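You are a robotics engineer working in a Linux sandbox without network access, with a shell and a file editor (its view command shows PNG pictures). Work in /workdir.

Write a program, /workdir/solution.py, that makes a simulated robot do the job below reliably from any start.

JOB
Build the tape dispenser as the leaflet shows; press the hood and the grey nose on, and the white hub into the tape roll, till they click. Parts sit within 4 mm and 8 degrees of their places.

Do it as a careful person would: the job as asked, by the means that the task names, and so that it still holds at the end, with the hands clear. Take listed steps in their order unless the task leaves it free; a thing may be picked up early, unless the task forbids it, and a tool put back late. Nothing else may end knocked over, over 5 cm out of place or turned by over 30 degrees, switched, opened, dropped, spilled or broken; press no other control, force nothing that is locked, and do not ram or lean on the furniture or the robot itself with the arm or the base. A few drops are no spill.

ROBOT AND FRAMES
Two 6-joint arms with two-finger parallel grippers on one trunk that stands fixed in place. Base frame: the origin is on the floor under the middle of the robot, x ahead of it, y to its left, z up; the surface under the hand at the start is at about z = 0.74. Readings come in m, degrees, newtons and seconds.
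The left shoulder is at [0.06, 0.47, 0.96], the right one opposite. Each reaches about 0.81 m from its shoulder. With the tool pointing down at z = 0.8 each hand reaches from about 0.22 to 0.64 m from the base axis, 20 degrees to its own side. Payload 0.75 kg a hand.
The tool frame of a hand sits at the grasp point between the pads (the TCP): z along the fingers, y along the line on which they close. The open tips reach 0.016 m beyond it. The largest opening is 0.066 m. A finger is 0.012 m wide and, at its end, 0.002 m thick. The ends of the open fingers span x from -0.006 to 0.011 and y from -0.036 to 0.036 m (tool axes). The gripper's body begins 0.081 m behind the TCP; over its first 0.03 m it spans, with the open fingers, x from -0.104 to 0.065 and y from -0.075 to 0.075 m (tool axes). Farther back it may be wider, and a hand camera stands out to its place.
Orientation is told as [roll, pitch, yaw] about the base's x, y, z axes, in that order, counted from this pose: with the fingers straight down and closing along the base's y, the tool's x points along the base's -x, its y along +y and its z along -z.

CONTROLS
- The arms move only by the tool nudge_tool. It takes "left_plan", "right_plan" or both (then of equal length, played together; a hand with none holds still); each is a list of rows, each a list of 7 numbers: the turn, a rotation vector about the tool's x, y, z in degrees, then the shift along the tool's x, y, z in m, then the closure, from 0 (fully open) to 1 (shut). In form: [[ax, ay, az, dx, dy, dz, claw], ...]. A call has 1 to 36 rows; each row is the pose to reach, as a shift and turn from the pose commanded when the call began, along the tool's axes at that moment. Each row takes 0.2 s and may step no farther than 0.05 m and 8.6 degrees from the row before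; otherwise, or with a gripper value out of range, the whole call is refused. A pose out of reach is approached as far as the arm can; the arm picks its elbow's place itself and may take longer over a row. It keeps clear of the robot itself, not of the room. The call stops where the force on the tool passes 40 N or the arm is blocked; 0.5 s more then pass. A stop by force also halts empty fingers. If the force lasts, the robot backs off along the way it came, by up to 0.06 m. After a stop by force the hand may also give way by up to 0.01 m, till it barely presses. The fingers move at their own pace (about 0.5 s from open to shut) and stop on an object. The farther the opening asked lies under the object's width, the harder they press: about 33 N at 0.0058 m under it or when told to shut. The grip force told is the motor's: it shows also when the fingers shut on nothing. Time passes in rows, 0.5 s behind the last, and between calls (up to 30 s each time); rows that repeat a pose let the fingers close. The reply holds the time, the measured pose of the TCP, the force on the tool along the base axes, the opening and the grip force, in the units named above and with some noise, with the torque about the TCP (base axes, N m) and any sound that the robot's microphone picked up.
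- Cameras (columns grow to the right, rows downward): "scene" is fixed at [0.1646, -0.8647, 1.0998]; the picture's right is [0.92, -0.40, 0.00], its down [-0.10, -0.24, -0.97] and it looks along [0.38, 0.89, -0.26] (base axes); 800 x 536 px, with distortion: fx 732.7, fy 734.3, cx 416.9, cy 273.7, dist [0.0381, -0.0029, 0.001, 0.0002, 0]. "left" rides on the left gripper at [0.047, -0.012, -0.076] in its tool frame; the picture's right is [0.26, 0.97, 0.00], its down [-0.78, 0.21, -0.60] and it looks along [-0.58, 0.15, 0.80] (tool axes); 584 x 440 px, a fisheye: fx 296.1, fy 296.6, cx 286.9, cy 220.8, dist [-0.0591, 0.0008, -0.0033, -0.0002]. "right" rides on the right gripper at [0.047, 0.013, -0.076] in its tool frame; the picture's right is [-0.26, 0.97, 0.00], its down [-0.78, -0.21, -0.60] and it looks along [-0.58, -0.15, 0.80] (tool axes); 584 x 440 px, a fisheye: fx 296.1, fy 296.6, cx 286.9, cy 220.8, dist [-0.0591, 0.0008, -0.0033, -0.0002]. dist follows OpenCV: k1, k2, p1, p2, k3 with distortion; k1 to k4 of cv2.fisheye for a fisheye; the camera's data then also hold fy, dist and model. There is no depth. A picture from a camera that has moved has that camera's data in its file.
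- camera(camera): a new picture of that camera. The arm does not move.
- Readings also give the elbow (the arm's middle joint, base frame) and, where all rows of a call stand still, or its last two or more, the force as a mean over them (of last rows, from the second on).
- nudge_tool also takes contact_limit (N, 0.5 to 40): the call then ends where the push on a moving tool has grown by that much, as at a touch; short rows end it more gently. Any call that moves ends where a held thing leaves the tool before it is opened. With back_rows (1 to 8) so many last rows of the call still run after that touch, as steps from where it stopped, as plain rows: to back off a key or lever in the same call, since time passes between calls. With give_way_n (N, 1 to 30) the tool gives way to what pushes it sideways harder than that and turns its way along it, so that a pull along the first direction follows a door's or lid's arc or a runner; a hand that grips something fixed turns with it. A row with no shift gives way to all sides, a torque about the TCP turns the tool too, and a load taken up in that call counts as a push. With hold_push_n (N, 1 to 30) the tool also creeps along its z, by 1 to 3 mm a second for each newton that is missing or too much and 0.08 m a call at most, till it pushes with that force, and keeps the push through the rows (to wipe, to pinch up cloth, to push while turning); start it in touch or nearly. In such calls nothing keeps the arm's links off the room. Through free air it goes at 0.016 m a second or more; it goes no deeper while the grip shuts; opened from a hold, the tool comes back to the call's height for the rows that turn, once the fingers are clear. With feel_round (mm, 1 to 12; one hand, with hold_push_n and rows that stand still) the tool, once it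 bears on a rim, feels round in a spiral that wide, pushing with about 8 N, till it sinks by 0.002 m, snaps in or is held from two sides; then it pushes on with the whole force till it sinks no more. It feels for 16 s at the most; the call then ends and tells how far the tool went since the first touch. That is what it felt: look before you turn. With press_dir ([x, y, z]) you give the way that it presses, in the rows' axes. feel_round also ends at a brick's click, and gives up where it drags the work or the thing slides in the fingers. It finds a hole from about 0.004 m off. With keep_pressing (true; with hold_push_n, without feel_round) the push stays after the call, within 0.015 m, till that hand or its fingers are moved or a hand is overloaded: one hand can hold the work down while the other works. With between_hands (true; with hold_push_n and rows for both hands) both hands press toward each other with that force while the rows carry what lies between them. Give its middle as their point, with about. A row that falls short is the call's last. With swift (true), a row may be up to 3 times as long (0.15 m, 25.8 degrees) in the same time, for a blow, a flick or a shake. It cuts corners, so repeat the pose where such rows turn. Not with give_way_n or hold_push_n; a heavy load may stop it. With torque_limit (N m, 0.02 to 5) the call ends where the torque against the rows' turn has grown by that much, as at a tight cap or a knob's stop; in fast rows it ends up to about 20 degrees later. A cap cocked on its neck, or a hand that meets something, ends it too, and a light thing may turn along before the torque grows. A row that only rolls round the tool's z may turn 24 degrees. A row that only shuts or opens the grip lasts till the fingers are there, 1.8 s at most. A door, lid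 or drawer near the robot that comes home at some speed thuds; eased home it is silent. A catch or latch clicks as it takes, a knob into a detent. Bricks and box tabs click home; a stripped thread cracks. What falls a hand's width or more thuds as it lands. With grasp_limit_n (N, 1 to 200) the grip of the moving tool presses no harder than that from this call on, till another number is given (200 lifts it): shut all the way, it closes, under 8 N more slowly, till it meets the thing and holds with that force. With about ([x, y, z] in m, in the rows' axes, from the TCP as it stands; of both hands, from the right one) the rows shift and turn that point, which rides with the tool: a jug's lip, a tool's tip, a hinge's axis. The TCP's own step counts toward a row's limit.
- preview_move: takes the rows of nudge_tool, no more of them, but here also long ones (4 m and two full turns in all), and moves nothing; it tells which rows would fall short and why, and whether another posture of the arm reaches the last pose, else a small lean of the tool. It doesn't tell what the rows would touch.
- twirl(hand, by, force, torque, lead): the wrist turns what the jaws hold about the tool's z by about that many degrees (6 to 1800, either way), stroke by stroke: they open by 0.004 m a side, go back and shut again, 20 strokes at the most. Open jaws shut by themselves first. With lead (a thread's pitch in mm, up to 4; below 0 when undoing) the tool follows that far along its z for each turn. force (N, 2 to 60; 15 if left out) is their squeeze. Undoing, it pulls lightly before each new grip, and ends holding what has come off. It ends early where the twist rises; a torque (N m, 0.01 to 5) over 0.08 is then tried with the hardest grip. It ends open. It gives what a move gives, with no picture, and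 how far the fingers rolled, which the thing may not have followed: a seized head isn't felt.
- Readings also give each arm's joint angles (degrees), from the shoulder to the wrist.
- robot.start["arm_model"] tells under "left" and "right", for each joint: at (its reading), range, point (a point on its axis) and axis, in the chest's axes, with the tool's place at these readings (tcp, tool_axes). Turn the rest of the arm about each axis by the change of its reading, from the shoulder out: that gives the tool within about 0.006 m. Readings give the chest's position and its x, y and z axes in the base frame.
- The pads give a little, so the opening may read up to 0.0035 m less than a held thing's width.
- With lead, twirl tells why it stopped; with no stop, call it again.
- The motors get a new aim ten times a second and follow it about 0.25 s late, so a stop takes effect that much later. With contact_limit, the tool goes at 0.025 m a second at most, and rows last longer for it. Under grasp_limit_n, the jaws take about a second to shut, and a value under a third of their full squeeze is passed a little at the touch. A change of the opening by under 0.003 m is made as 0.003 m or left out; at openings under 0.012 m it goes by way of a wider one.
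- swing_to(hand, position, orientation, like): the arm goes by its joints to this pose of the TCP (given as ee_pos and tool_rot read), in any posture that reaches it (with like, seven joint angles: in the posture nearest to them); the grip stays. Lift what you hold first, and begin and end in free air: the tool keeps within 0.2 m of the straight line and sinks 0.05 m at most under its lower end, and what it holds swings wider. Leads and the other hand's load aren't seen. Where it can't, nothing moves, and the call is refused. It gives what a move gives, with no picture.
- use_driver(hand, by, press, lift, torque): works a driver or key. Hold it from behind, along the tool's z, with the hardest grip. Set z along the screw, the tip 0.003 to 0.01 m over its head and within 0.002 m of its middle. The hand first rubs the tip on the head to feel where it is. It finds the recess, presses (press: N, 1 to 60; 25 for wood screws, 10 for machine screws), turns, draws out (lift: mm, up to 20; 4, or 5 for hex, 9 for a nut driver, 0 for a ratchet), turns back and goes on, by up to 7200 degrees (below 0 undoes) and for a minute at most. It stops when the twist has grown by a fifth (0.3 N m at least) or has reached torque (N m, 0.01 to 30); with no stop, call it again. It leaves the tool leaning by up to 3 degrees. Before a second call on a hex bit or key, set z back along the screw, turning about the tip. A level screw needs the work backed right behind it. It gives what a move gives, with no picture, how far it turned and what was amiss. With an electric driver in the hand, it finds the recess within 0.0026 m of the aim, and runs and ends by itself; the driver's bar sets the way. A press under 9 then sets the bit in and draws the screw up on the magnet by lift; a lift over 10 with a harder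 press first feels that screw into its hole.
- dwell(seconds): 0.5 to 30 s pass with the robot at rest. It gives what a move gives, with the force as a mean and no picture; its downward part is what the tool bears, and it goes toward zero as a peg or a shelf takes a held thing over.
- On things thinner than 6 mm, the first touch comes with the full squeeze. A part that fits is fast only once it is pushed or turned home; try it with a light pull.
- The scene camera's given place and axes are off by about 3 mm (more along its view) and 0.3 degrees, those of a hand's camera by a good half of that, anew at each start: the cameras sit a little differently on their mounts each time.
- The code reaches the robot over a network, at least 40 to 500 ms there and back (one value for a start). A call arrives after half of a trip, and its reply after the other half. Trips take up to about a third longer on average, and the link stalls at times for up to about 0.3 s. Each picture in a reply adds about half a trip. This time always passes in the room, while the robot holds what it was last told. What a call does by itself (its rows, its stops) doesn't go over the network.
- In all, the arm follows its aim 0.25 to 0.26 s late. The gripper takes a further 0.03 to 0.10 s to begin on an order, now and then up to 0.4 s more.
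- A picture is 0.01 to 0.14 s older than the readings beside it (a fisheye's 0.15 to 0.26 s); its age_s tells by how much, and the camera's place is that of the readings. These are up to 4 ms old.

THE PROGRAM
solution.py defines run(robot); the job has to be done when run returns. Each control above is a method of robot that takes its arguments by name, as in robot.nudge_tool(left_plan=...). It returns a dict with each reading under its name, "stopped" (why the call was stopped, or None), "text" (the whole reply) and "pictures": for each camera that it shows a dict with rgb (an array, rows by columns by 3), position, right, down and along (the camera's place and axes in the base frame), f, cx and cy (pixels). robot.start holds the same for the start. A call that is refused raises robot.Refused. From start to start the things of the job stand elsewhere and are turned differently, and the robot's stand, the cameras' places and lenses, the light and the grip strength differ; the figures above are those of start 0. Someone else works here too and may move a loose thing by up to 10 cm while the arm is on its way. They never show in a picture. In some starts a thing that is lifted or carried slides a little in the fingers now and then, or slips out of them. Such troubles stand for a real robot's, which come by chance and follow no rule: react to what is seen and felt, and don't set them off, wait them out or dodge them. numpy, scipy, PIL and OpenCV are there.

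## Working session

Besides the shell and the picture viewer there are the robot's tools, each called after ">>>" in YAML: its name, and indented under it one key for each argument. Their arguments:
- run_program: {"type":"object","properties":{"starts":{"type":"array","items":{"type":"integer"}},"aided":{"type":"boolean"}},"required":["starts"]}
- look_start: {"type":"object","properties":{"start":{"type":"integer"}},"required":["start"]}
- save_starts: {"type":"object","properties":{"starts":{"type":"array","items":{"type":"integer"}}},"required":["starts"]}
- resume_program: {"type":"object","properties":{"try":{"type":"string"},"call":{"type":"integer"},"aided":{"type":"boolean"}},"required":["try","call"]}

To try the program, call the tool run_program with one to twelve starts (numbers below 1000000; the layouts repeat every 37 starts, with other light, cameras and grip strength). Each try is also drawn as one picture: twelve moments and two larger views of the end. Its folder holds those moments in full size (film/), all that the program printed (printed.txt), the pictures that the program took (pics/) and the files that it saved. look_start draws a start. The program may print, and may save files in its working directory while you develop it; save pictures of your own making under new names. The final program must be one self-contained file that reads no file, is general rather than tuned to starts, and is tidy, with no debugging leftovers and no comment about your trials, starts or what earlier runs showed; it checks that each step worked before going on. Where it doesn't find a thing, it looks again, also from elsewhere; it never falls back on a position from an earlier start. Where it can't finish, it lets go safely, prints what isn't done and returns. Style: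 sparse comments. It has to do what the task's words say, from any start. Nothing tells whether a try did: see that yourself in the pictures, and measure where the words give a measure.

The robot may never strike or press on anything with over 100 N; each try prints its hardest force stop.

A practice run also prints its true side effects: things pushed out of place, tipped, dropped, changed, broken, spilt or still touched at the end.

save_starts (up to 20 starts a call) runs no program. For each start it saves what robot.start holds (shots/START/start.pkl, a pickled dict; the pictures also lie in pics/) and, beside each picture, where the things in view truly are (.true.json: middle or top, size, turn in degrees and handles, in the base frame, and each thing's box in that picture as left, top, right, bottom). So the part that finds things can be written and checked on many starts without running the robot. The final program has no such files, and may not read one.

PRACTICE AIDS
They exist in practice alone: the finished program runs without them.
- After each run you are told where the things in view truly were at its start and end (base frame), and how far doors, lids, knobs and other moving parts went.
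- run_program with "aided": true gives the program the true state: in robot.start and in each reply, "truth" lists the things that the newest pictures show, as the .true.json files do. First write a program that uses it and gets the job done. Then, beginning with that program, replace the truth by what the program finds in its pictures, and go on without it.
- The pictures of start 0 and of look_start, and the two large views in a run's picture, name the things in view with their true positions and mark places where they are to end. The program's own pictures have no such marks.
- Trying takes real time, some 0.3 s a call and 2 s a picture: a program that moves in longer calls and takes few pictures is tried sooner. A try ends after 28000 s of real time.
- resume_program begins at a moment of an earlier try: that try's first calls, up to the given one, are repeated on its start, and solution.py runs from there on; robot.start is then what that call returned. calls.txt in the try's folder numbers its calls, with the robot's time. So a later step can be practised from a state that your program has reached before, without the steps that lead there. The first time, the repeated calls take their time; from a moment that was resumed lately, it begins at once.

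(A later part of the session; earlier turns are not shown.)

```bash
cd /workdir && cat src/c_vision.py
```

```text
# ---------------------------------------------------------------- pictures

ON_A_LEVEL = np.array([1, 1, 0.03, 0.03, 0.03, 1])
PLAY = spread(0.7 * ON_A_LEVEL[:3], 0.35 * ON_A_LEVEL[3:])


class View:
    """A picture, with its lens and the pose of its camera."""

    def __init__(self, picture):
        self.focal = np.array([picture["f"], picture.get("fy", picture["f"])])
        self.middle = np.array([picture["cx"], picture["cy"]])
        self.dist = np.r_[np.array(picture.get("dist", []), float), np.zeros(5)][:5]
        self.fisheye = picture.get("model") == "fisheye"
        u, _, vt = np.linalg.svd(np.array([picture["right"], picture["down"], picture["along"]]).T)
        self.told = pose(picture["position"], u @ vt)
        self.pose = self.told
        self.rgb = np.asarray(picture["rgb"])[..., :3].astype(np.float32)
        self.size = np.array(self.rgb.shape[1::-1])
        self.hiding, self.others, self.located, self.arm = [], [], False, None
        self.balance = WOOD_TINT

    def project(self, P):
        """Pixels of points that are given in the camera's frame."""
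        k = self.dist
        if self.fisheye:
            r = np.hypot(P[..., 0], P[..., 1]) + 1e-12
            a = np.minimum(np.arctan2(r, P[..., 2]), 1.45)
            a2 = a * a
            scale = a * (1 + a2 * (k[0] + a2 * (k[1] + a2 * (k[2] + a2 * k[3])))) / r
            return P[..., :2] * scale[..., None] * self.focal + self.middle
        x, y = (np.clip(P[..., i] / np.maximum(P[..., 2], 1e-6), -1.5, 1.5) for i in (0, 1))
        r2 = x * x + y * y
        s = 1 + r2 * (k[0] + r2 * (k[1] + r2 * k[4]))
        bent = np.stack([x * s + 2 * k[2] * x * y + k[3] * (r2 + 2 * x * x),
                         y * s + k[2] * (r2 + 2 * y * y) + 2 * k[3] * x * y], -1)
        return bent * self.focal + self.middle

    def pixels(self, P):
        return self.project(apply(inv(self.pose), P))

    def rays(self, uv):
        K = np.array([[self.focal[0], 0, self.middle[0]], [0, self.focal[1], self.middle[1]], [0, 0, 1]])
        uv = np.ascontiguousarray(uv, float).reshape(-1, 1, 2)
        xy = cv2.fisheye.undistortPoints(uv, K, self.dist[:4]) if self.fisheye else cv2.undistortPoints(uv, K, self.dist)
        return unit(np.c_[xy[:, 0], np.ones(len(xy))]) @ self.pose[:3, :3].T

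    def covers(self, uv, margin=3):
        inside = np.all((uv > margin) & (uv < self.size - 1 - margin), axis=-1)
        if self.fisheye:
            inside &= np.linalg.norm(uv - self.middle, axis=-1) < 0.98 * self.focal[0] - margin
        return inside

    def sharpness(self, distance):
        return np.clip(self.focal[0] / distance / 500 - 1, 0, 1)

    def meets(self, uv, things):
        """What the pixels should show, with the hand that carries the camera."""
        return cast(self.pose[:3, 3], self.rays(uv), [*things, *((s, self.pose @ T) for s, T in self.hiding)])

    def set_balance(self, things):
        uv = np.mgrid[8:self.size[0]:16, 8:self.size[1]:16].reshape(2, -1).T.astype(float)
        uv = uv[self.covers(uv, 10)]
        tint = tints(self.sample(uv[self.meets(uv, things)[2] == WOOD]))
        tint = tint[np.abs(tint[:, 1] - WOOD_TINT[1]) < 0.25]
        if len(tint) > 12:
            self.balance = np.median(tint, 0)

    def colour_match(self, points, paints, poses):
        """How well painted points agree with the picture, under each of many poses."""
        tint = tints(cv2.GaussianBlur(self.rgb, (0, 0), 1)) - self.balance
        seen_from = (inv(self.pose) @ poses).astype(np.float32)
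        score = np.zeros(len(poses))
        for paint in np.unique(paints):
            P = points[paints == paint].astype(np.float32) @ seen_from[:, :3, :3].transpose(0, 2, 1) + seen_from[:, None, :3, 3]
            uv = self.project(P)
            like = cv2.GaussianBlur(looks_like(tint, paint).astype(np.float32) ** 2, (0, 0), 2)
            score += np.where(self.covers(uv), self.sample(uv, like), 0.25).mean(1)
        return score

    def strangeness(self, things):
        """Maps, a third in size: where bare board or table should show, how unlike it they look, and their tint."""
        uv = np.mgrid[1:self.size[1]:3, 1:self.size[0]:3][::-1].transpose(1, 2, 0).astype(float)
        paint, inside = np.zeros(uv.shape[:2], np.uint8), self.covers(uv, 8)
        paint[inside] = self.meets(uv[inside], things)[2]
        tint = (tints(self.sample(uv, cv2.blur(self.rgb, (3, 3)))) - self.balance).astype(np.float32)
        odd = np.zeros(paint.shape, np.float32)
        for ground in (WOOD, TABLE):
            bare = paint == ground
            weight = (bare * looks_like(tint, ground) ** 2).astype(np.float32)
            for _ in range(3):
                usual = cv2.GaussianBlur(tint * weight[..., None], (0, 0), 12) / (cv2.GaussianBlur(weight, (0, 0), 12)[..., None] + 1e-9)
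                off = (((tint - usual) / np.float32([0.25, 0.12, 0.1])) ** 2).sum(-1)
                weight = bare / (1 + off) ** 2
            odd[bare] = (off / (1 + off))[bare]
        return cv2.erode(np.isin(paint, (WOOD, TABLE)).astype(np.float32), np.ones((2, 2))), odd, tint

    def unrest(self, place, radius, things):
        """How much the colour varies, round a place, within each face that the things should show."""
        grid = np.mgrid[-1:1:36j, -1:1:36j].reshape(2, -1).T
        uv = self.pixels(place) + grid[np.hypot(*grid.T) < 1] * radius * self.focal[0] / np.linalg.norm(place - self.pose[:3, 3])
        uv = uv[self.covers(uv)]
        _, normal, paint, _ = self.meets(uv, things)
        face = np.unique(np.c_[paint, np.rint(1.5 * normal)].astype(int), axis=0, return_inverse=True)[1].ravel()
        tint = tints(self.sample(uv)) / (0.15, 0.1, 0.06)
        usual = np.array([np.median(tint[face == k], 0) for k in range(face.max() + 1)])
        off = ((tint - usual[face]) ** 2).sum(1)
        return (off / (1 + off))[paint > HIDDEN].sum() / len(grid)

    def sample(self, uv, image=None):
        image = self.rgb if image is None else image
        flat = uv.reshape(-1, 2).astype(np.float32)
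        padded = np.zeros((len(flat) // 1024 * 1024 + 1024, 2), np.float32)
        padded[:len(flat)] = flat
        out = cv2.remap(image, padded.reshape(-1, 1024, 2), None, cv2.INTER_LINEAR, borderMode=cv2.BORDER_REPLICATE)
        return out.reshape(len(padded), -1)[:len(flat)].reshape(uv.shape[:-1] + image.shape[2:])


def cast(origin, rays, things):
    """Depth, normal, paint and index of what each ray meets first among (shape, pose) pairs."""
    depth, normal = np.full(len(rays), 9.0), np.zeros((len(rays), 3))
    paint, which = np.full(len(rays), ANY), np.full(len(rays), -1)
    for index, (shape, T) in enumerate(things):
        R = T[:3, :3]
        o, d = (origin - T[:3, 3]) @ R, rays @ R
        to = shape.centres - o
        tangent2 = (to * to).sum(1) - shape.radii ** 2
        near = d @ to.T >= np.where(tangent2 > 0, np.sqrt(np.abs(tangent2)), -9)
        for k in np.flatnonzero(near.any(0)):
            rows = np.flatnonzero(near[:, k])
            t, n = shape.solids[k].cast(o, d[rows])
            nearer = t < depth[rows]
            rows = rows[nearer]
            depth[rows], normal[rows] = t[nearer], n[nearer] @ R.T
            paint[rows], which[rows] = shape.solids[k].paint, index
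    return depth, normal, paint, which


def painted_points(things, direction, low, high, each=40):
    """Some points of each paint that the things show to rays along the direction, within a box."""
    rng = np.random.default_rng(0)
    origin = (np.array(low) + high) / 2 * MM - 5 * np.array(direction)
    rays = unit(rng.uniform(low, high, (20000, 3)) * MM - origin)
    depth, _, paint, _ = cast(origin, rays, things)
    rows = np.concatenate([np.flatnonzero(paint == p)[:each] for p in np.unique(paint[paint > HIDDEN])])
    return origin + rays[rows] * depth[rows, None], paint[rows]


def flat_poses(xs, ys, yaws, z):
    """A grid of poses, from ranges in mm and degrees."""
    turns = np.array([pose(R=rot(Z * a * DEG)) for a in np.arange(*yaws)])
    places = np.array([(x, y, z) for x in np.arange(*xs) for y in np.arange(*ys)]) * MM
    poses = np.tile(turns, (len(places), 1, 1, 1))
    poses[..., :3, 3] = places[:, None]
    return poses.reshape(-1, 4, 4)


class Contour:
    """The points of the things' edges that a view should show."""

    def __init__(self, view, things, others=(), step=4.0):
        eye = view.pose[:3, 3]
        rows = np.vstack([np.c_[apply(T, s.edges[:, :3]), (s.edges[:, 3:12].reshape(-1, 3) @ T[:3, :3].T).reshape(-1, 9),
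                                s.edges[:, 12], np.full(len(s.edges), k)] for k, (s, T) in enumerate(things)])
        sight = rows[:, :3] - eye
        front1, front2 = ((rows[:, k:k + 3] * sight).sum(1) < 0 for k in (6, 9))
        crease = (rows[:, 6:9] * rows[:, 9:12]).sum(1) < 0.9
        rows = rows[(front1 != front2) | (front1 & crease)]
        uv = view.pixels(rows[:, :3])
        run = view.pixels(rows[:, :3] + rows[:, 3:6]) - uv
        length = np.linalg.norm(run, axis=1) * view.covers(uv)
        keep = np.diff(np.floor(np.cumsum(length) / step), prepend=0) > 0
        rows, uv, along = rows[keep], uv[keep], unit(run[keep])
        across = np.c_[-along[:, 1], along[:, 0]]
        self.count = 0
        if not len(rows):
            return
        P = rows[:, :3]
        beside = uv + np.array([-2.0, -0.3, 0.3, 2.0])[:, None, None] * across
        rays, met = view.rays(beside), view.meets(beside, [*things, *others])
        depth, normal, paint, which = (m.reshape((4, len(P)) + m.shape[1:]) for m in met)
        off = ((eye + rays.reshape(4, -1, 3) * depth[..., None] - P) * normal).sum(2)

        def same(a, b):
            return (paint[a] == paint[b]) & ((which[a] < 0) | (((normal[a] * normal[b]).sum(1) > 0.9) & (np.abs(off[a] - off[b]) < 0.8 * MM)))

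        distance = np.linalg.norm(P - eye, axis=1)
        own = (which[1:3] == rows[:, 13]) & (np.abs(off[1:3]) < 0.3 * MM)
        free = own | (depth[1:3] > distance - 1.5 * MM)
        keep = own.any(0) & free.all(0) & ~same(1, 2) & (paint != HIDDEN).all(0)
        clean = same(0, 1) & same(2, 3)

        # A bevelled edge shows a little inside the sharp one.
        n1, n2, bevel = rows[:, 6:9], rows[:, 9:12], rows[:, 12:13]
        mid = unit(n1 + n2)
        grazing = unit(np.cross(rows[:, 3:6], P - eye))
        grazing *= np.sign((grazing * mid).sum(1))[:, None]
        outline = ~own.all(0) | (((n1 * (P - eye)).sum(1) < 0) != ((n2 * (P - eye)).sum(1) < 0))
        P = P + bevel * (np.where(outline[:, None], grazing, mid) - mid / (mid * n1).sum(1, keepdims=True))
        blur = np.where(outline, 0.1, 0.6) * bevel[:, 0] * view.focal[0] / distance

        self.count = int(keep.sum())
        self.points, self.along, self.across = P[keep], along[keep], across[keep]
        self.uv = view.pixels(self.points)
        self.paints = np.c_[np.where(clean, paint[1], paint[0]), np.where(clean, paint[2], paint[3])][keep]
        self.noise = np.hypot(np.where(clean, 0.4, 1.0), blur)[keep]
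        self.owner = rows[keep, 13].astype(int)
        self.outline = outline[keep]
        self.view = view

    def jacobian(self, pivot):
        """Pixels across the edge for each part of a step of the things."""
        g = np.stack([((self.view.pixels(self.points + 1e-5 * a) - self.uv) * self.across).sum(1) / 1e-5 for a in (X, Y, Z)], 1)
        return np.c_[g, np.cross(self.points - pivot, g)]

    def find(self, reach):
        """Looks across each edge: offsets and merits of the likely matches."""
        s = np.arange(-reach - 3, reach + 4.0)
        lines = self.uv[:, None] + s[:, None] * self.across[:, None]
        colour = sum(self.view.sample(lines + t * self.along[:, None]) for t in (-1.2, 0, 1.2)) / 3
        slope = np.linalg.norm(colour[:, 2:] - colour[:, :-2], axis=2)
        a, b, c = slope[:, 1:-3], slope[:, 2:-2], slope[:, 3:-1]
        offset = s[3:-3] + np.clip(0.5 * (a - c) / np.minimum(a - 2 * b + c, -1e-6), -0.5, 0.5)
        contrast = b / (colour[:, 3:-3].mean(2) * 0.06 + 5)
        merit = np.where((b >= a) & (b > c) & self.view.covers(lines[:, 3:-3]), contrast ** 2 / (1 + contrast ** 2), 0)
        tint = tints(colour) - self.view.balance
        merit *= looks_like(tint[:, :-6], self.paints[:, :1]) * looks_like(tint[:, 6:], self.paints[:, 1:])
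        return offset, merit


def tints(rgb):
    """Log brightness, blue against red, green against both."""
    r, g, b = np.moveaxis(np.log(rgb + 8), -1, 0)
    return np.stack([(r + g + b) / 3, b - r, g - (r + b) / 2], -1)


def looks_like(tint, paint):
    beyond = np.maximum(np.maximum(TINTS[paint, 0] - tint, tint - TINTS[paint, 1]), 0) / TINT_DOUBT
    return 1 / (1 + (beyond ** 2).sum(-1))


def match(offset, merit, J, noise, cov, prior_step, rng):
    """The step that lays the edges on their matches, its covariance, and each edge's support."""
    reach = offset.shape[1] // 2
    blur = max(1.0, reach / 6)
    starts = [np.zeros(len(cov))]
    if reach > 4:
        table = cv2.GaussianBlur(merit.astype(np.float32), (2 * int(3 * blur) + 1, 1), blur) * blur * 2.5
        table = np.pad(np.log1p(np.minimum(table, 1) * 3), ((0, 0), (1, 1)))
        some = rng.permutation(len(J))[:250]
        root = np.linalg.cholesky(cov)
        draws = rng.normal(size=(1500, len(cov))) * rng.uniform(0.3, 1.3, (1500, 1))
        steps = prior_step + draws @ root.T
        columns = np.clip(np.rint(steps @ J[some].T).astype(int) + reach + 1, 0, 2 * reach + 2)
        starts += list(steps[np.argsort(-table[some, columns].sum(1))[:5]])
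    best = np.argsort(-merit, axis=1)[:, :5]
    offset, merit = np.take_along_axis(offset, best, 1), np.take_along_axis(merit, best, 1)
    known = np.linalg.inv(cov)
    results = []
    for step in starts:
        for width in np.r_[np.geomspace(1.5 * blur, 0.4, 9), 0.3, 0.3]:
            variance = noise ** 2 + width ** 2
            residual = offset - (J @ step)[:, None]
            like = merit * np.exp(-0.5 * residual ** 2 / variance[:, None])
            share = like / (like.sum(1, keepdims=True) + 0.15)
            info = (J * (0.25 * share.sum(1) / variance)[:, None]).T @ J + known
            step = step + np.linalg.solve(info, J.T @ (0.25 * (share * residual).sum(1) / variance) + known @ (prior_step - step))
        score = 0.25 * np.log1p(like.sum(1) / 0.15).sum() - 0.5 * (step - prior_step) @ known @ (step - prior_step)
        results.append((score, step, np.linalg.inv(info), like.max(1)))
    return max(results, key=lambda r: r[0])[1:]


class Fit:
    """Fits things, as one rigid group, to views. The prior is a covariance of a step about the pivot.
    So many of the first things as are loose may also slide together against the rest."""

    def __init__(self, views, things, others, cov, pivot, step=4.0, rounds=3, loose=0):
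        self.move, self.slide, self.cov, self.quality, self.count = HERE, HERE, cov, 0.0, 0
        rng = np.random.default_rng(0)
        prior = block_diag(cov, PLAY) if loose else cov
        for turn in range(rounds):
            moved = [(shape, self.move @ (self.slide if k < loose else HERE) @ T) for k, (shape, T) in enumerate(things)]
            contours = [c for c in (Contour(v, moved, others, step) for v in views) if c.count]
            if sum(c.count for c in contours) < 8:
                self.quality, self.count = 0.0, 0
                return
            centre = apply(self.move, pivot)
            J, home = np.vstack([c.jacobian(centre) for c in contours]), difference(HERE, self.move, centre)
            if loose:
                J = np.c_[J, np.vstack([c.jacobian(self.move[:3, 3]) * (c.owner < loose)[:, None] for c in contours])]
                home = np.r_[home, difference(HERE, self.slide, np.zeros(3))]
            doubt = np.sqrt(np.percentile(((J @ prior) * J).sum(1), 80))
            reach = int(np.clip(2.5 * doubt / 2.5 ** turn + 3, 4, 30)) if turn < rounds - 1 else 4
            offset, merit = (np.vstack(part) for part in zip(*(c.find(reach) for c in contours)))
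            change, left, support = match(offset, merit, J, np.concatenate([c.noise for c in contours]), prior, home, rng)
            self.move, self.cov = motion(change[:6], centre) @ self.move, left[:6, :6]
            if loose:
                self.slide = motion(change[6:], np.zeros(3)) @ self.slide
            self.count, self.quality = len(J), float(support.mean())
```

```bash
cd /workdir && cat src/a_geom.py; cat tmp/ed.py tmp/both.sh; sed -n 1,60p tmp/tplan.py
```

```text
"""Builds the tape dispenser with two arms, guided by shape models fitted to the camera pictures."""
import contextlib
import copy
import itertools

import cv2
import numpy as np
from scipy.linalg import block_diag
from scipy.ndimage import gaussian_filter1d
from scipy.spatial import ConvexHull
from scipy.spatial.transform import Rotation

MM = 1e-3
DEG = np.pi / 180
X, Y, Z = np.eye(3)


# ---------------------------------------------------------------- poses

def unit(v):
    v = np.asarray(v, float)
    return v / np.maximum(np.linalg.norm(v, axis=-1, keepdims=True), 1e-12)


def skew(v):
    return np.array([[0, -v[2], v[1]], [v[2], 0, -v[0]], [-v[1], v[0], 0]])


def rot(v):
    angle = np.linalg.norm(v)
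    if angle < 1e-12:
        return np.eye(3)
    k = skew(np.asarray(v) / angle)
    return np.eye(3) + np.sin(angle) * k + (1 - np.cos(angle)) * k @ k


def rotvec(R):
    return Rotation.from_matrix(R[:3, :3]).as_rotvec()


def pose(p=(0, 0, 0), R=None):
    T = np.eye(4)
    T[:3, 3] = p
    if R is not None:
        T[:3, :3] = R
    return T


def inv(T):
    return pose(-T[:3, :3].T @ T[:3, 3], T[:3, :3].T)


def apply(T, P):
    return np.asarray(P) @ T[:3, :3].T + T[:3, 3]


def shifted(T, v):
    return pose(v) @ T


def motion(step, pivot):
    """The motion that turns by step[3:] about the pivot and shifts by step[:3]."""
    R = rot(step[3:])
    return pose(pivot + step[:3] - R @ pivot, R)


def difference(A, B, pivot):
    """The step whose motion about the pivot takes B to A."""
    M = A @ inv(B)
    return np.r_[apply(M, pivot) - pivot, rotvec(M)]


def blend(A, B, s):
    return motion(s * difference(B, A, A[:3, 3]), A[:3, 3]) @ A


def angle_between(a, b):
    return np.arccos(np.clip(unit(a) @ unit(b), -1, 1))


def spread(shift, turn):
    """A covariance of a step from deviations in mm and degrees."""
    return np.diag(np.r_[np.broadcast_to(shift, 3) * MM, np.broadcast_to(turn, 3) * DEG] ** 2)


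# ---------------------------------------------------------------- solids

class Prism:
    """An outline with holes (mm), drawn out along the z of its frame. Bevels: lower, upper and upright edges."""

    def __init__(self, outline, lo, hi, paint, holes=(), frame=np.eye(4), bevel=0.0, spacing=1.0):
        loops = []
        for k, loop in enumerate([outline, *holes]):
            loop = np.array(loop, float) * MM
            after = np.roll(loop, -1, 0)
            anticlockwise = np.sum(loop[:, 0] * after[:, 1] - loop[:, 1] * after[:, 0]) > 0
            loops.append(loop if anticlockwise == (k == 0) else loop[::-1])
        self.corner = np.vstack(loops)
        self.side = np.vstack([np.roll(loop, -1, 0) - loop for loop in loops])
        before = np.vstack([loop - np.roll(loop, 1, 0) for loop in loops])
        self.normal, self.normal_before = (unit(np.c_[s[:, 1], -s[:, 0], 0 * s[:, 0]]) for s in (self.side, before))
        self.lo, self.hi, self.paint, self.frame = lo * MM, hi * MM, paint, frame
        self.bevel, self.spacing = np.broadcast_to(bevel, 3) * MM, spacing * MM
        self.points = apply(frame, np.vstack([np.c_[self.corner, np.full(len(self.corner), z)] for z in (self.lo, self.hi)]))
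        self.centre = (self.points.min(0) + self.points.max(0)) / 2
        self.radius = np.linalg.norm(self.points - self.centre, axis=1).max()

    def edges(self):
        """Rows of: point, run, the normals of both faces, bevel."""
        rows = []
        for c, s, n, m in zip(self.corner, self.side, self.normal, self.normal_before):
            lines = (np.r_[c, self.lo], np.r_[s, 0], -Z), (np.r_[c, self.hi], np.r_[s, 0], Z), (np.r_[c, self.lo], Z * (self.hi - self.lo), m)
            for (a, run, other), bevel in zip(lines, self.bevel):
                length = np.linalg.norm(run)
                count = max(1, round(length / self.spacing))
                t = (np.arange(count) + 0.5) / count
                t = t[np.minimum(t, 1 - t) * length > 0.8 * self.bevel.max()] if length > 4 * self.bevel.max() else t
                rest = np.r_[(np.array([run / count, n, other]) @ self.frame[:3, :3].T).ravel(), bevel]
                rows.append(np.c_[apply(self.frame, a + t[:, None] * run), np.tile(rest, (len(t), 1))])
        return np.vstack(rows)

    def cast(self, origin, rays):
        R = self.frame[:3, :3]
        o, d = (origin - self.frame[:3, 3]) @ R, rays @ R
        to, e = self.corner - o[:2], self.side
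        det = d[:, :1] * e[:, 1] - d[:, 1:2] * e[:, 0] + 1e-15
        t = (to[:, 0] * e[:, 1] - to[:, 1] * e[:, 0]) / det
        s = (d[:, 1:2] * to[:, 0] - d[:, :1] * to[:, 1]) / det
        crosses = (s >= 0) & (s < 1) & (t > 0)
        z = o[2] + t * d[:, 2:]
        wall = np.where(crosses & (z >= self.lo) & (z <= self.hi), t, np.inf)
        first = wall.argmin(1)
        depth, normal = wall[np.arange(len(d)), first], self.normal[first]
        if not self.lo < o[2] < self.hi:
            above = o[2] >= self.hi
            cap = ((self.hi if above else self.lo) - o[2]) / (d[:, 2] + 1e-15)
            on_cap = (cap > 0) & ((crosses & (t > cap[:, None])).sum(1) % 2 == 1)
            depth = np.where(on_cap, cap, depth)
            normal[on_cap] = Z if above else -Z
        return depth, normal @ R.T

    def distance(self, P):
        P = (P - self.frame[:3, 3]) @ self.frame[:3, :3]
        dx, dy = P[:, :1] - self.corner[:, 0], P[:, 1:2] - self.corner[:, 1]
        ex, ey = self.side.T
        t = np.clip((dx * ex + dy * ey) / (ex * ex + ey * ey), 0, 1)
        flat = np.hypot(dx - t * ex, dy - t * ey).min(1)
        inside = (((dy >= 0) != (dy >= ey)) & (dx < dy * ex / (ey + 1e-15))).sum(1) % 2 == 1
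        flat[inside] *= -1
        tall = np.maximum(self.lo - P[:, 2], P[:, 2] - self.hi)
        return np.hypot(np.maximum(flat, 0), np.maximum(tall, 0)) + np.minimum(np.maximum(flat, tall), 0)


class Hull:
    """The convex hull of points (mm)."""

    def __init__(self, points, paint, with_edges=False):
        self.points, self.paint, self.with_edges = np.array(points, float) * MM, paint, with_edges
        self.hull = ConvexHull(self.points)
        self.planes = np.unique(self.hull.equations.round(6), axis=0)
        self.centre = (self.points.min(0) + self.points.max(0)) / 2
        self.radius = np.linalg.norm(self.points - self.centre, axis=1).max()

    def edges(self):
        rows = [np.zeros((0, 13))]
        for i, j in itertools.combinations(range(len(self.points) if self.with_edges else 0), 2):
            faces = np.isin(self.hull.simplices, (i, j)).sum(1) == 2
            normals = self.hull.equations[faces, :3]
            if len(normals) == 2 and normals[0] @ normals[1] < 0.95:
                run = self.points[j] - self.points[i]
                count = max(1, round(np.linalg.norm(run) / MM))
                t = (np.arange(count)[:, None] + 0.5) / count
                rows.append(np.c_[self.points[i] + t * run, np.tile(np.r_[run / count, normals.ravel(), 0], (count, 1))])
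        return np.vstack(rows)

    def surface(self, spacing):
        """Points all over it, about so many mm apart."""
        points = []
        for a, b, c in self.points[self.hull.simplices]:
            n = int(np.linalg.norm([b - a, c - a, c - b], axis=1).max() / (0.7 * spacing * MM)) + 1
            i, j = np.triu_indices(n + 1)
            points.append(a + np.outer(i, b - a) / n + np.outer(n - j, c - a) / n)
        points = np.vstack(points)
        return np.vstack([self.points, points[np.unique(np.rint(points / (spacing * MM)), axis=0, return_index=True)[1]]])

    def cast(self, origin, rays):
        closing = rays @ self.planes[:, :3].T + 1e-15
        t = -(self.planes[:, :3] @ origin + self.planes[:, 3]) / closing
        entry = np.where(closing < 0, t, -np.inf)
        near, far = entry.max(1), np.where(closing > 0, t, np.inf).min(1)
        return np.where((near < far) & (near > 0), near, np.inf), self.planes[entry.argmax(1), :3]

    def distance(self, P):
        return (P @ self.planes[:, :3].T + self.planes[:, 3]).max(1)


class Shape:
    def __init__(self, *solids):
        self.solids = solids
        self.edges = np.vstack([s.edges() for s in solids])
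        self.points = np.vstack([s.points for s in solids])
        self.low, self.high = self.points.min(0), self.points.max(0)
        self.centres = np.array([s.centre for s in solids])
        self.radii = np.array([s.radius for s in solids])

    def distance(self, P, within=0.03):
        best = np.full(len(P), within)
        near = np.linalg.norm(P[:, None] - self.centres, axis=2) < self.radii + within
        for k in np.flatnonzero(near.any(0)):
            best[near[:, k]] = np.minimum(best[near[:, k]], self.solids[k].distance(P[near[:, k]]))
        return best


def rectangle(width, length, x=0.0, y=0.0):
    return [(x + a * width / 2, y + b * length / 2) for a, b in ((-1, -1), (1, -1), (1, 1), (-1, 1))]


def circle(diameter, x=0.0, y=0.0, sides=40):
    a = np.arange(sides) * 2 * np.pi / sides
    r = diameter / (1 + np.cos(np.pi / sides))
    return np.c_[x + r * np.cos(a), y + r * np.sin(a)]


def mirrored(half):
    return list(half) + [(-a, b) for a, b in reversed(half)]


def block(width, length, lo, hi, paint, x=0.0, y=0.0, **more):
    return Prism(rectangle(width, length, x, y), lo, hi, paint, **more)


def sub(f,a,b,n=1):
    f='/workdir/src/'+f if '/' not in f else f
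    s=open(f).read(); assert s.count(a)>=1,(f,a); assert n==0 or s.count(a)==n,(f,a,s.count(a)); open(f,'w').write(s.replace(a,b))
#!/bin/bash
# both.sh script mode starts...: splits the starts over two processes
s=$1; m=$2; shift 2; a=(); b=(); i=0
for x in "$@"; do if (( i % 2 )); then b+=($x); else a+=($x); fi; i=$((i+1)); done
python3 $s $m ${a[@]} > a1.txt 2>&1 & python3 $s $m ${b[@]} > a2.txt 2>&1; wait; sort -s -n a1.txt a2.txt
from dev import *
from lib0 import things
P=pickle.load(open('startposes.pkl','rb')); rng=np.random.default_rng(0)
def setup(i):
    s=pickle.load(open(f'../shots/{i}/start.pkl','rb')); T=things(i); W=pose(np.r_[[t for t in T if t['name']=='dispenser base'][0]['centre'][:2],0.749])
    rb=types.SimpleNamespace(start=s); b=Bench(rb); b.arms=[Arm(rb,side,W) for side in PARKED]; V=[]
    for a in b.arms: a.q=a.chain.solve(PARKED[a.side])
    for c in('scene','left','right'):
        v=View(s['pictures'][c]); v.pose=P[i,c][0]; v.set_balance(b.things()); V.append(v)
    b.furniture=[(PLATFORM,inv(W)),(NEIGHBOURS,HERE)]
    b.find_leaflet(V)
    ws=list(b.weights)
    for t in T:
        p=ws.pop() if 'iron' in t['name'] else b.hood if 'hood' in t['name'] else b.nose if 'nose' in t['name'] else None
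        if p is None: continue
        c=np.array(t['centre'])-W[:3,3]; R=about_z((t['yaw']+90)*DEG); tilt=t['tilt']
        if tilt>=80: R=R@QUARTER_X; tilt-=90
        out=-Y if c[1]<-0.305 and abs(c[0]+0.04)<0.125 else X*np.sign(c[0]); R=rot(np.cross(Z,out)*tilt*DEG)@R
        p.pose=pose(c-R@p.kind.middle,R)
    return b,W
def desc(r,part):
    out=[]; place=part.pose
    for arm,g,how,T in r.legs:
        a,c=place@g.tool,T@g.tool; place=T
        out.append(f"{arm.side[0].upper()}{g.width*1e3:.0f}{'' if g.turn is None else 's%.0f'%np.degrees(np.linalg.norm(g.turn))}:{np.degrees(np.arccos(-a[2,2])):.0f}>{np.degrees(np.arccos(-c[2,2])):.0f}{how[0]}")
    return f'{r.cost:.1f} '+','.join(out)
if __name__=='__main__':
  done=set()
  for i in map(int,sys.argv[2:]):
    b,W=setup(i); pl=Planner(b); t0=time.time(); line=f'{i} {W[:2,3]}'
    def do(p,seats):
        global line
        G=[S@pose(R=R) for S in seats for R in p.kind.same]; r=Route(b,p,G); r=r if r.legs else Route(b,p,G,1); r=r if r.legs or p not in b.weights else Route(b,p,G,0,True); line+=f' | {p.name[:2]} '+'E'*r.ease+desc(r,p); p.pose=r.legs[-1][3] if r.legs else seats[0]
    pockets=[at(0,-38,24),at(0,-70,24)]
    if sys.argv[1] in 'aw':
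        for w in sorted(b.weights,key=lambda w:-min(np.linalg.norm(w.middle-apply(a.to_work,a.chain.shoulder)) for a in b.arms)):
            do(w,pockets); pockets=[S for S in pockets if abs(S[1,3]-w.pose[1,3])>0.01]
        if sys.argv[1]=='a': do(b.hood,[at(0,-54,22)]); do(b.nose,[at(0,-72,60.5)])
    else:
        b.weights[0].pose,b.weights[1].pose=pockets; b.hood.pose=at(0,-54,22); b.nose.pose=at(0,-72,60.5)
        do(b.roller,[at(0,-38,58.25)]); slots=[at(x,42,47) for x in(19,-19)]
        for w,S in zip(b.plates,slots): do(w,[S])
        do(b.hub,[b.roll.pose]); wheel=Part('wheel',b.kinds['wheel'],b.hub.pose); b.parts=b.parts[:-2]+[wheel]; do(wheel,[at(0,42,75,QUARTER_Y)])
    print(line,'%.0fs'%(time.time()-t0),flush=True)
```

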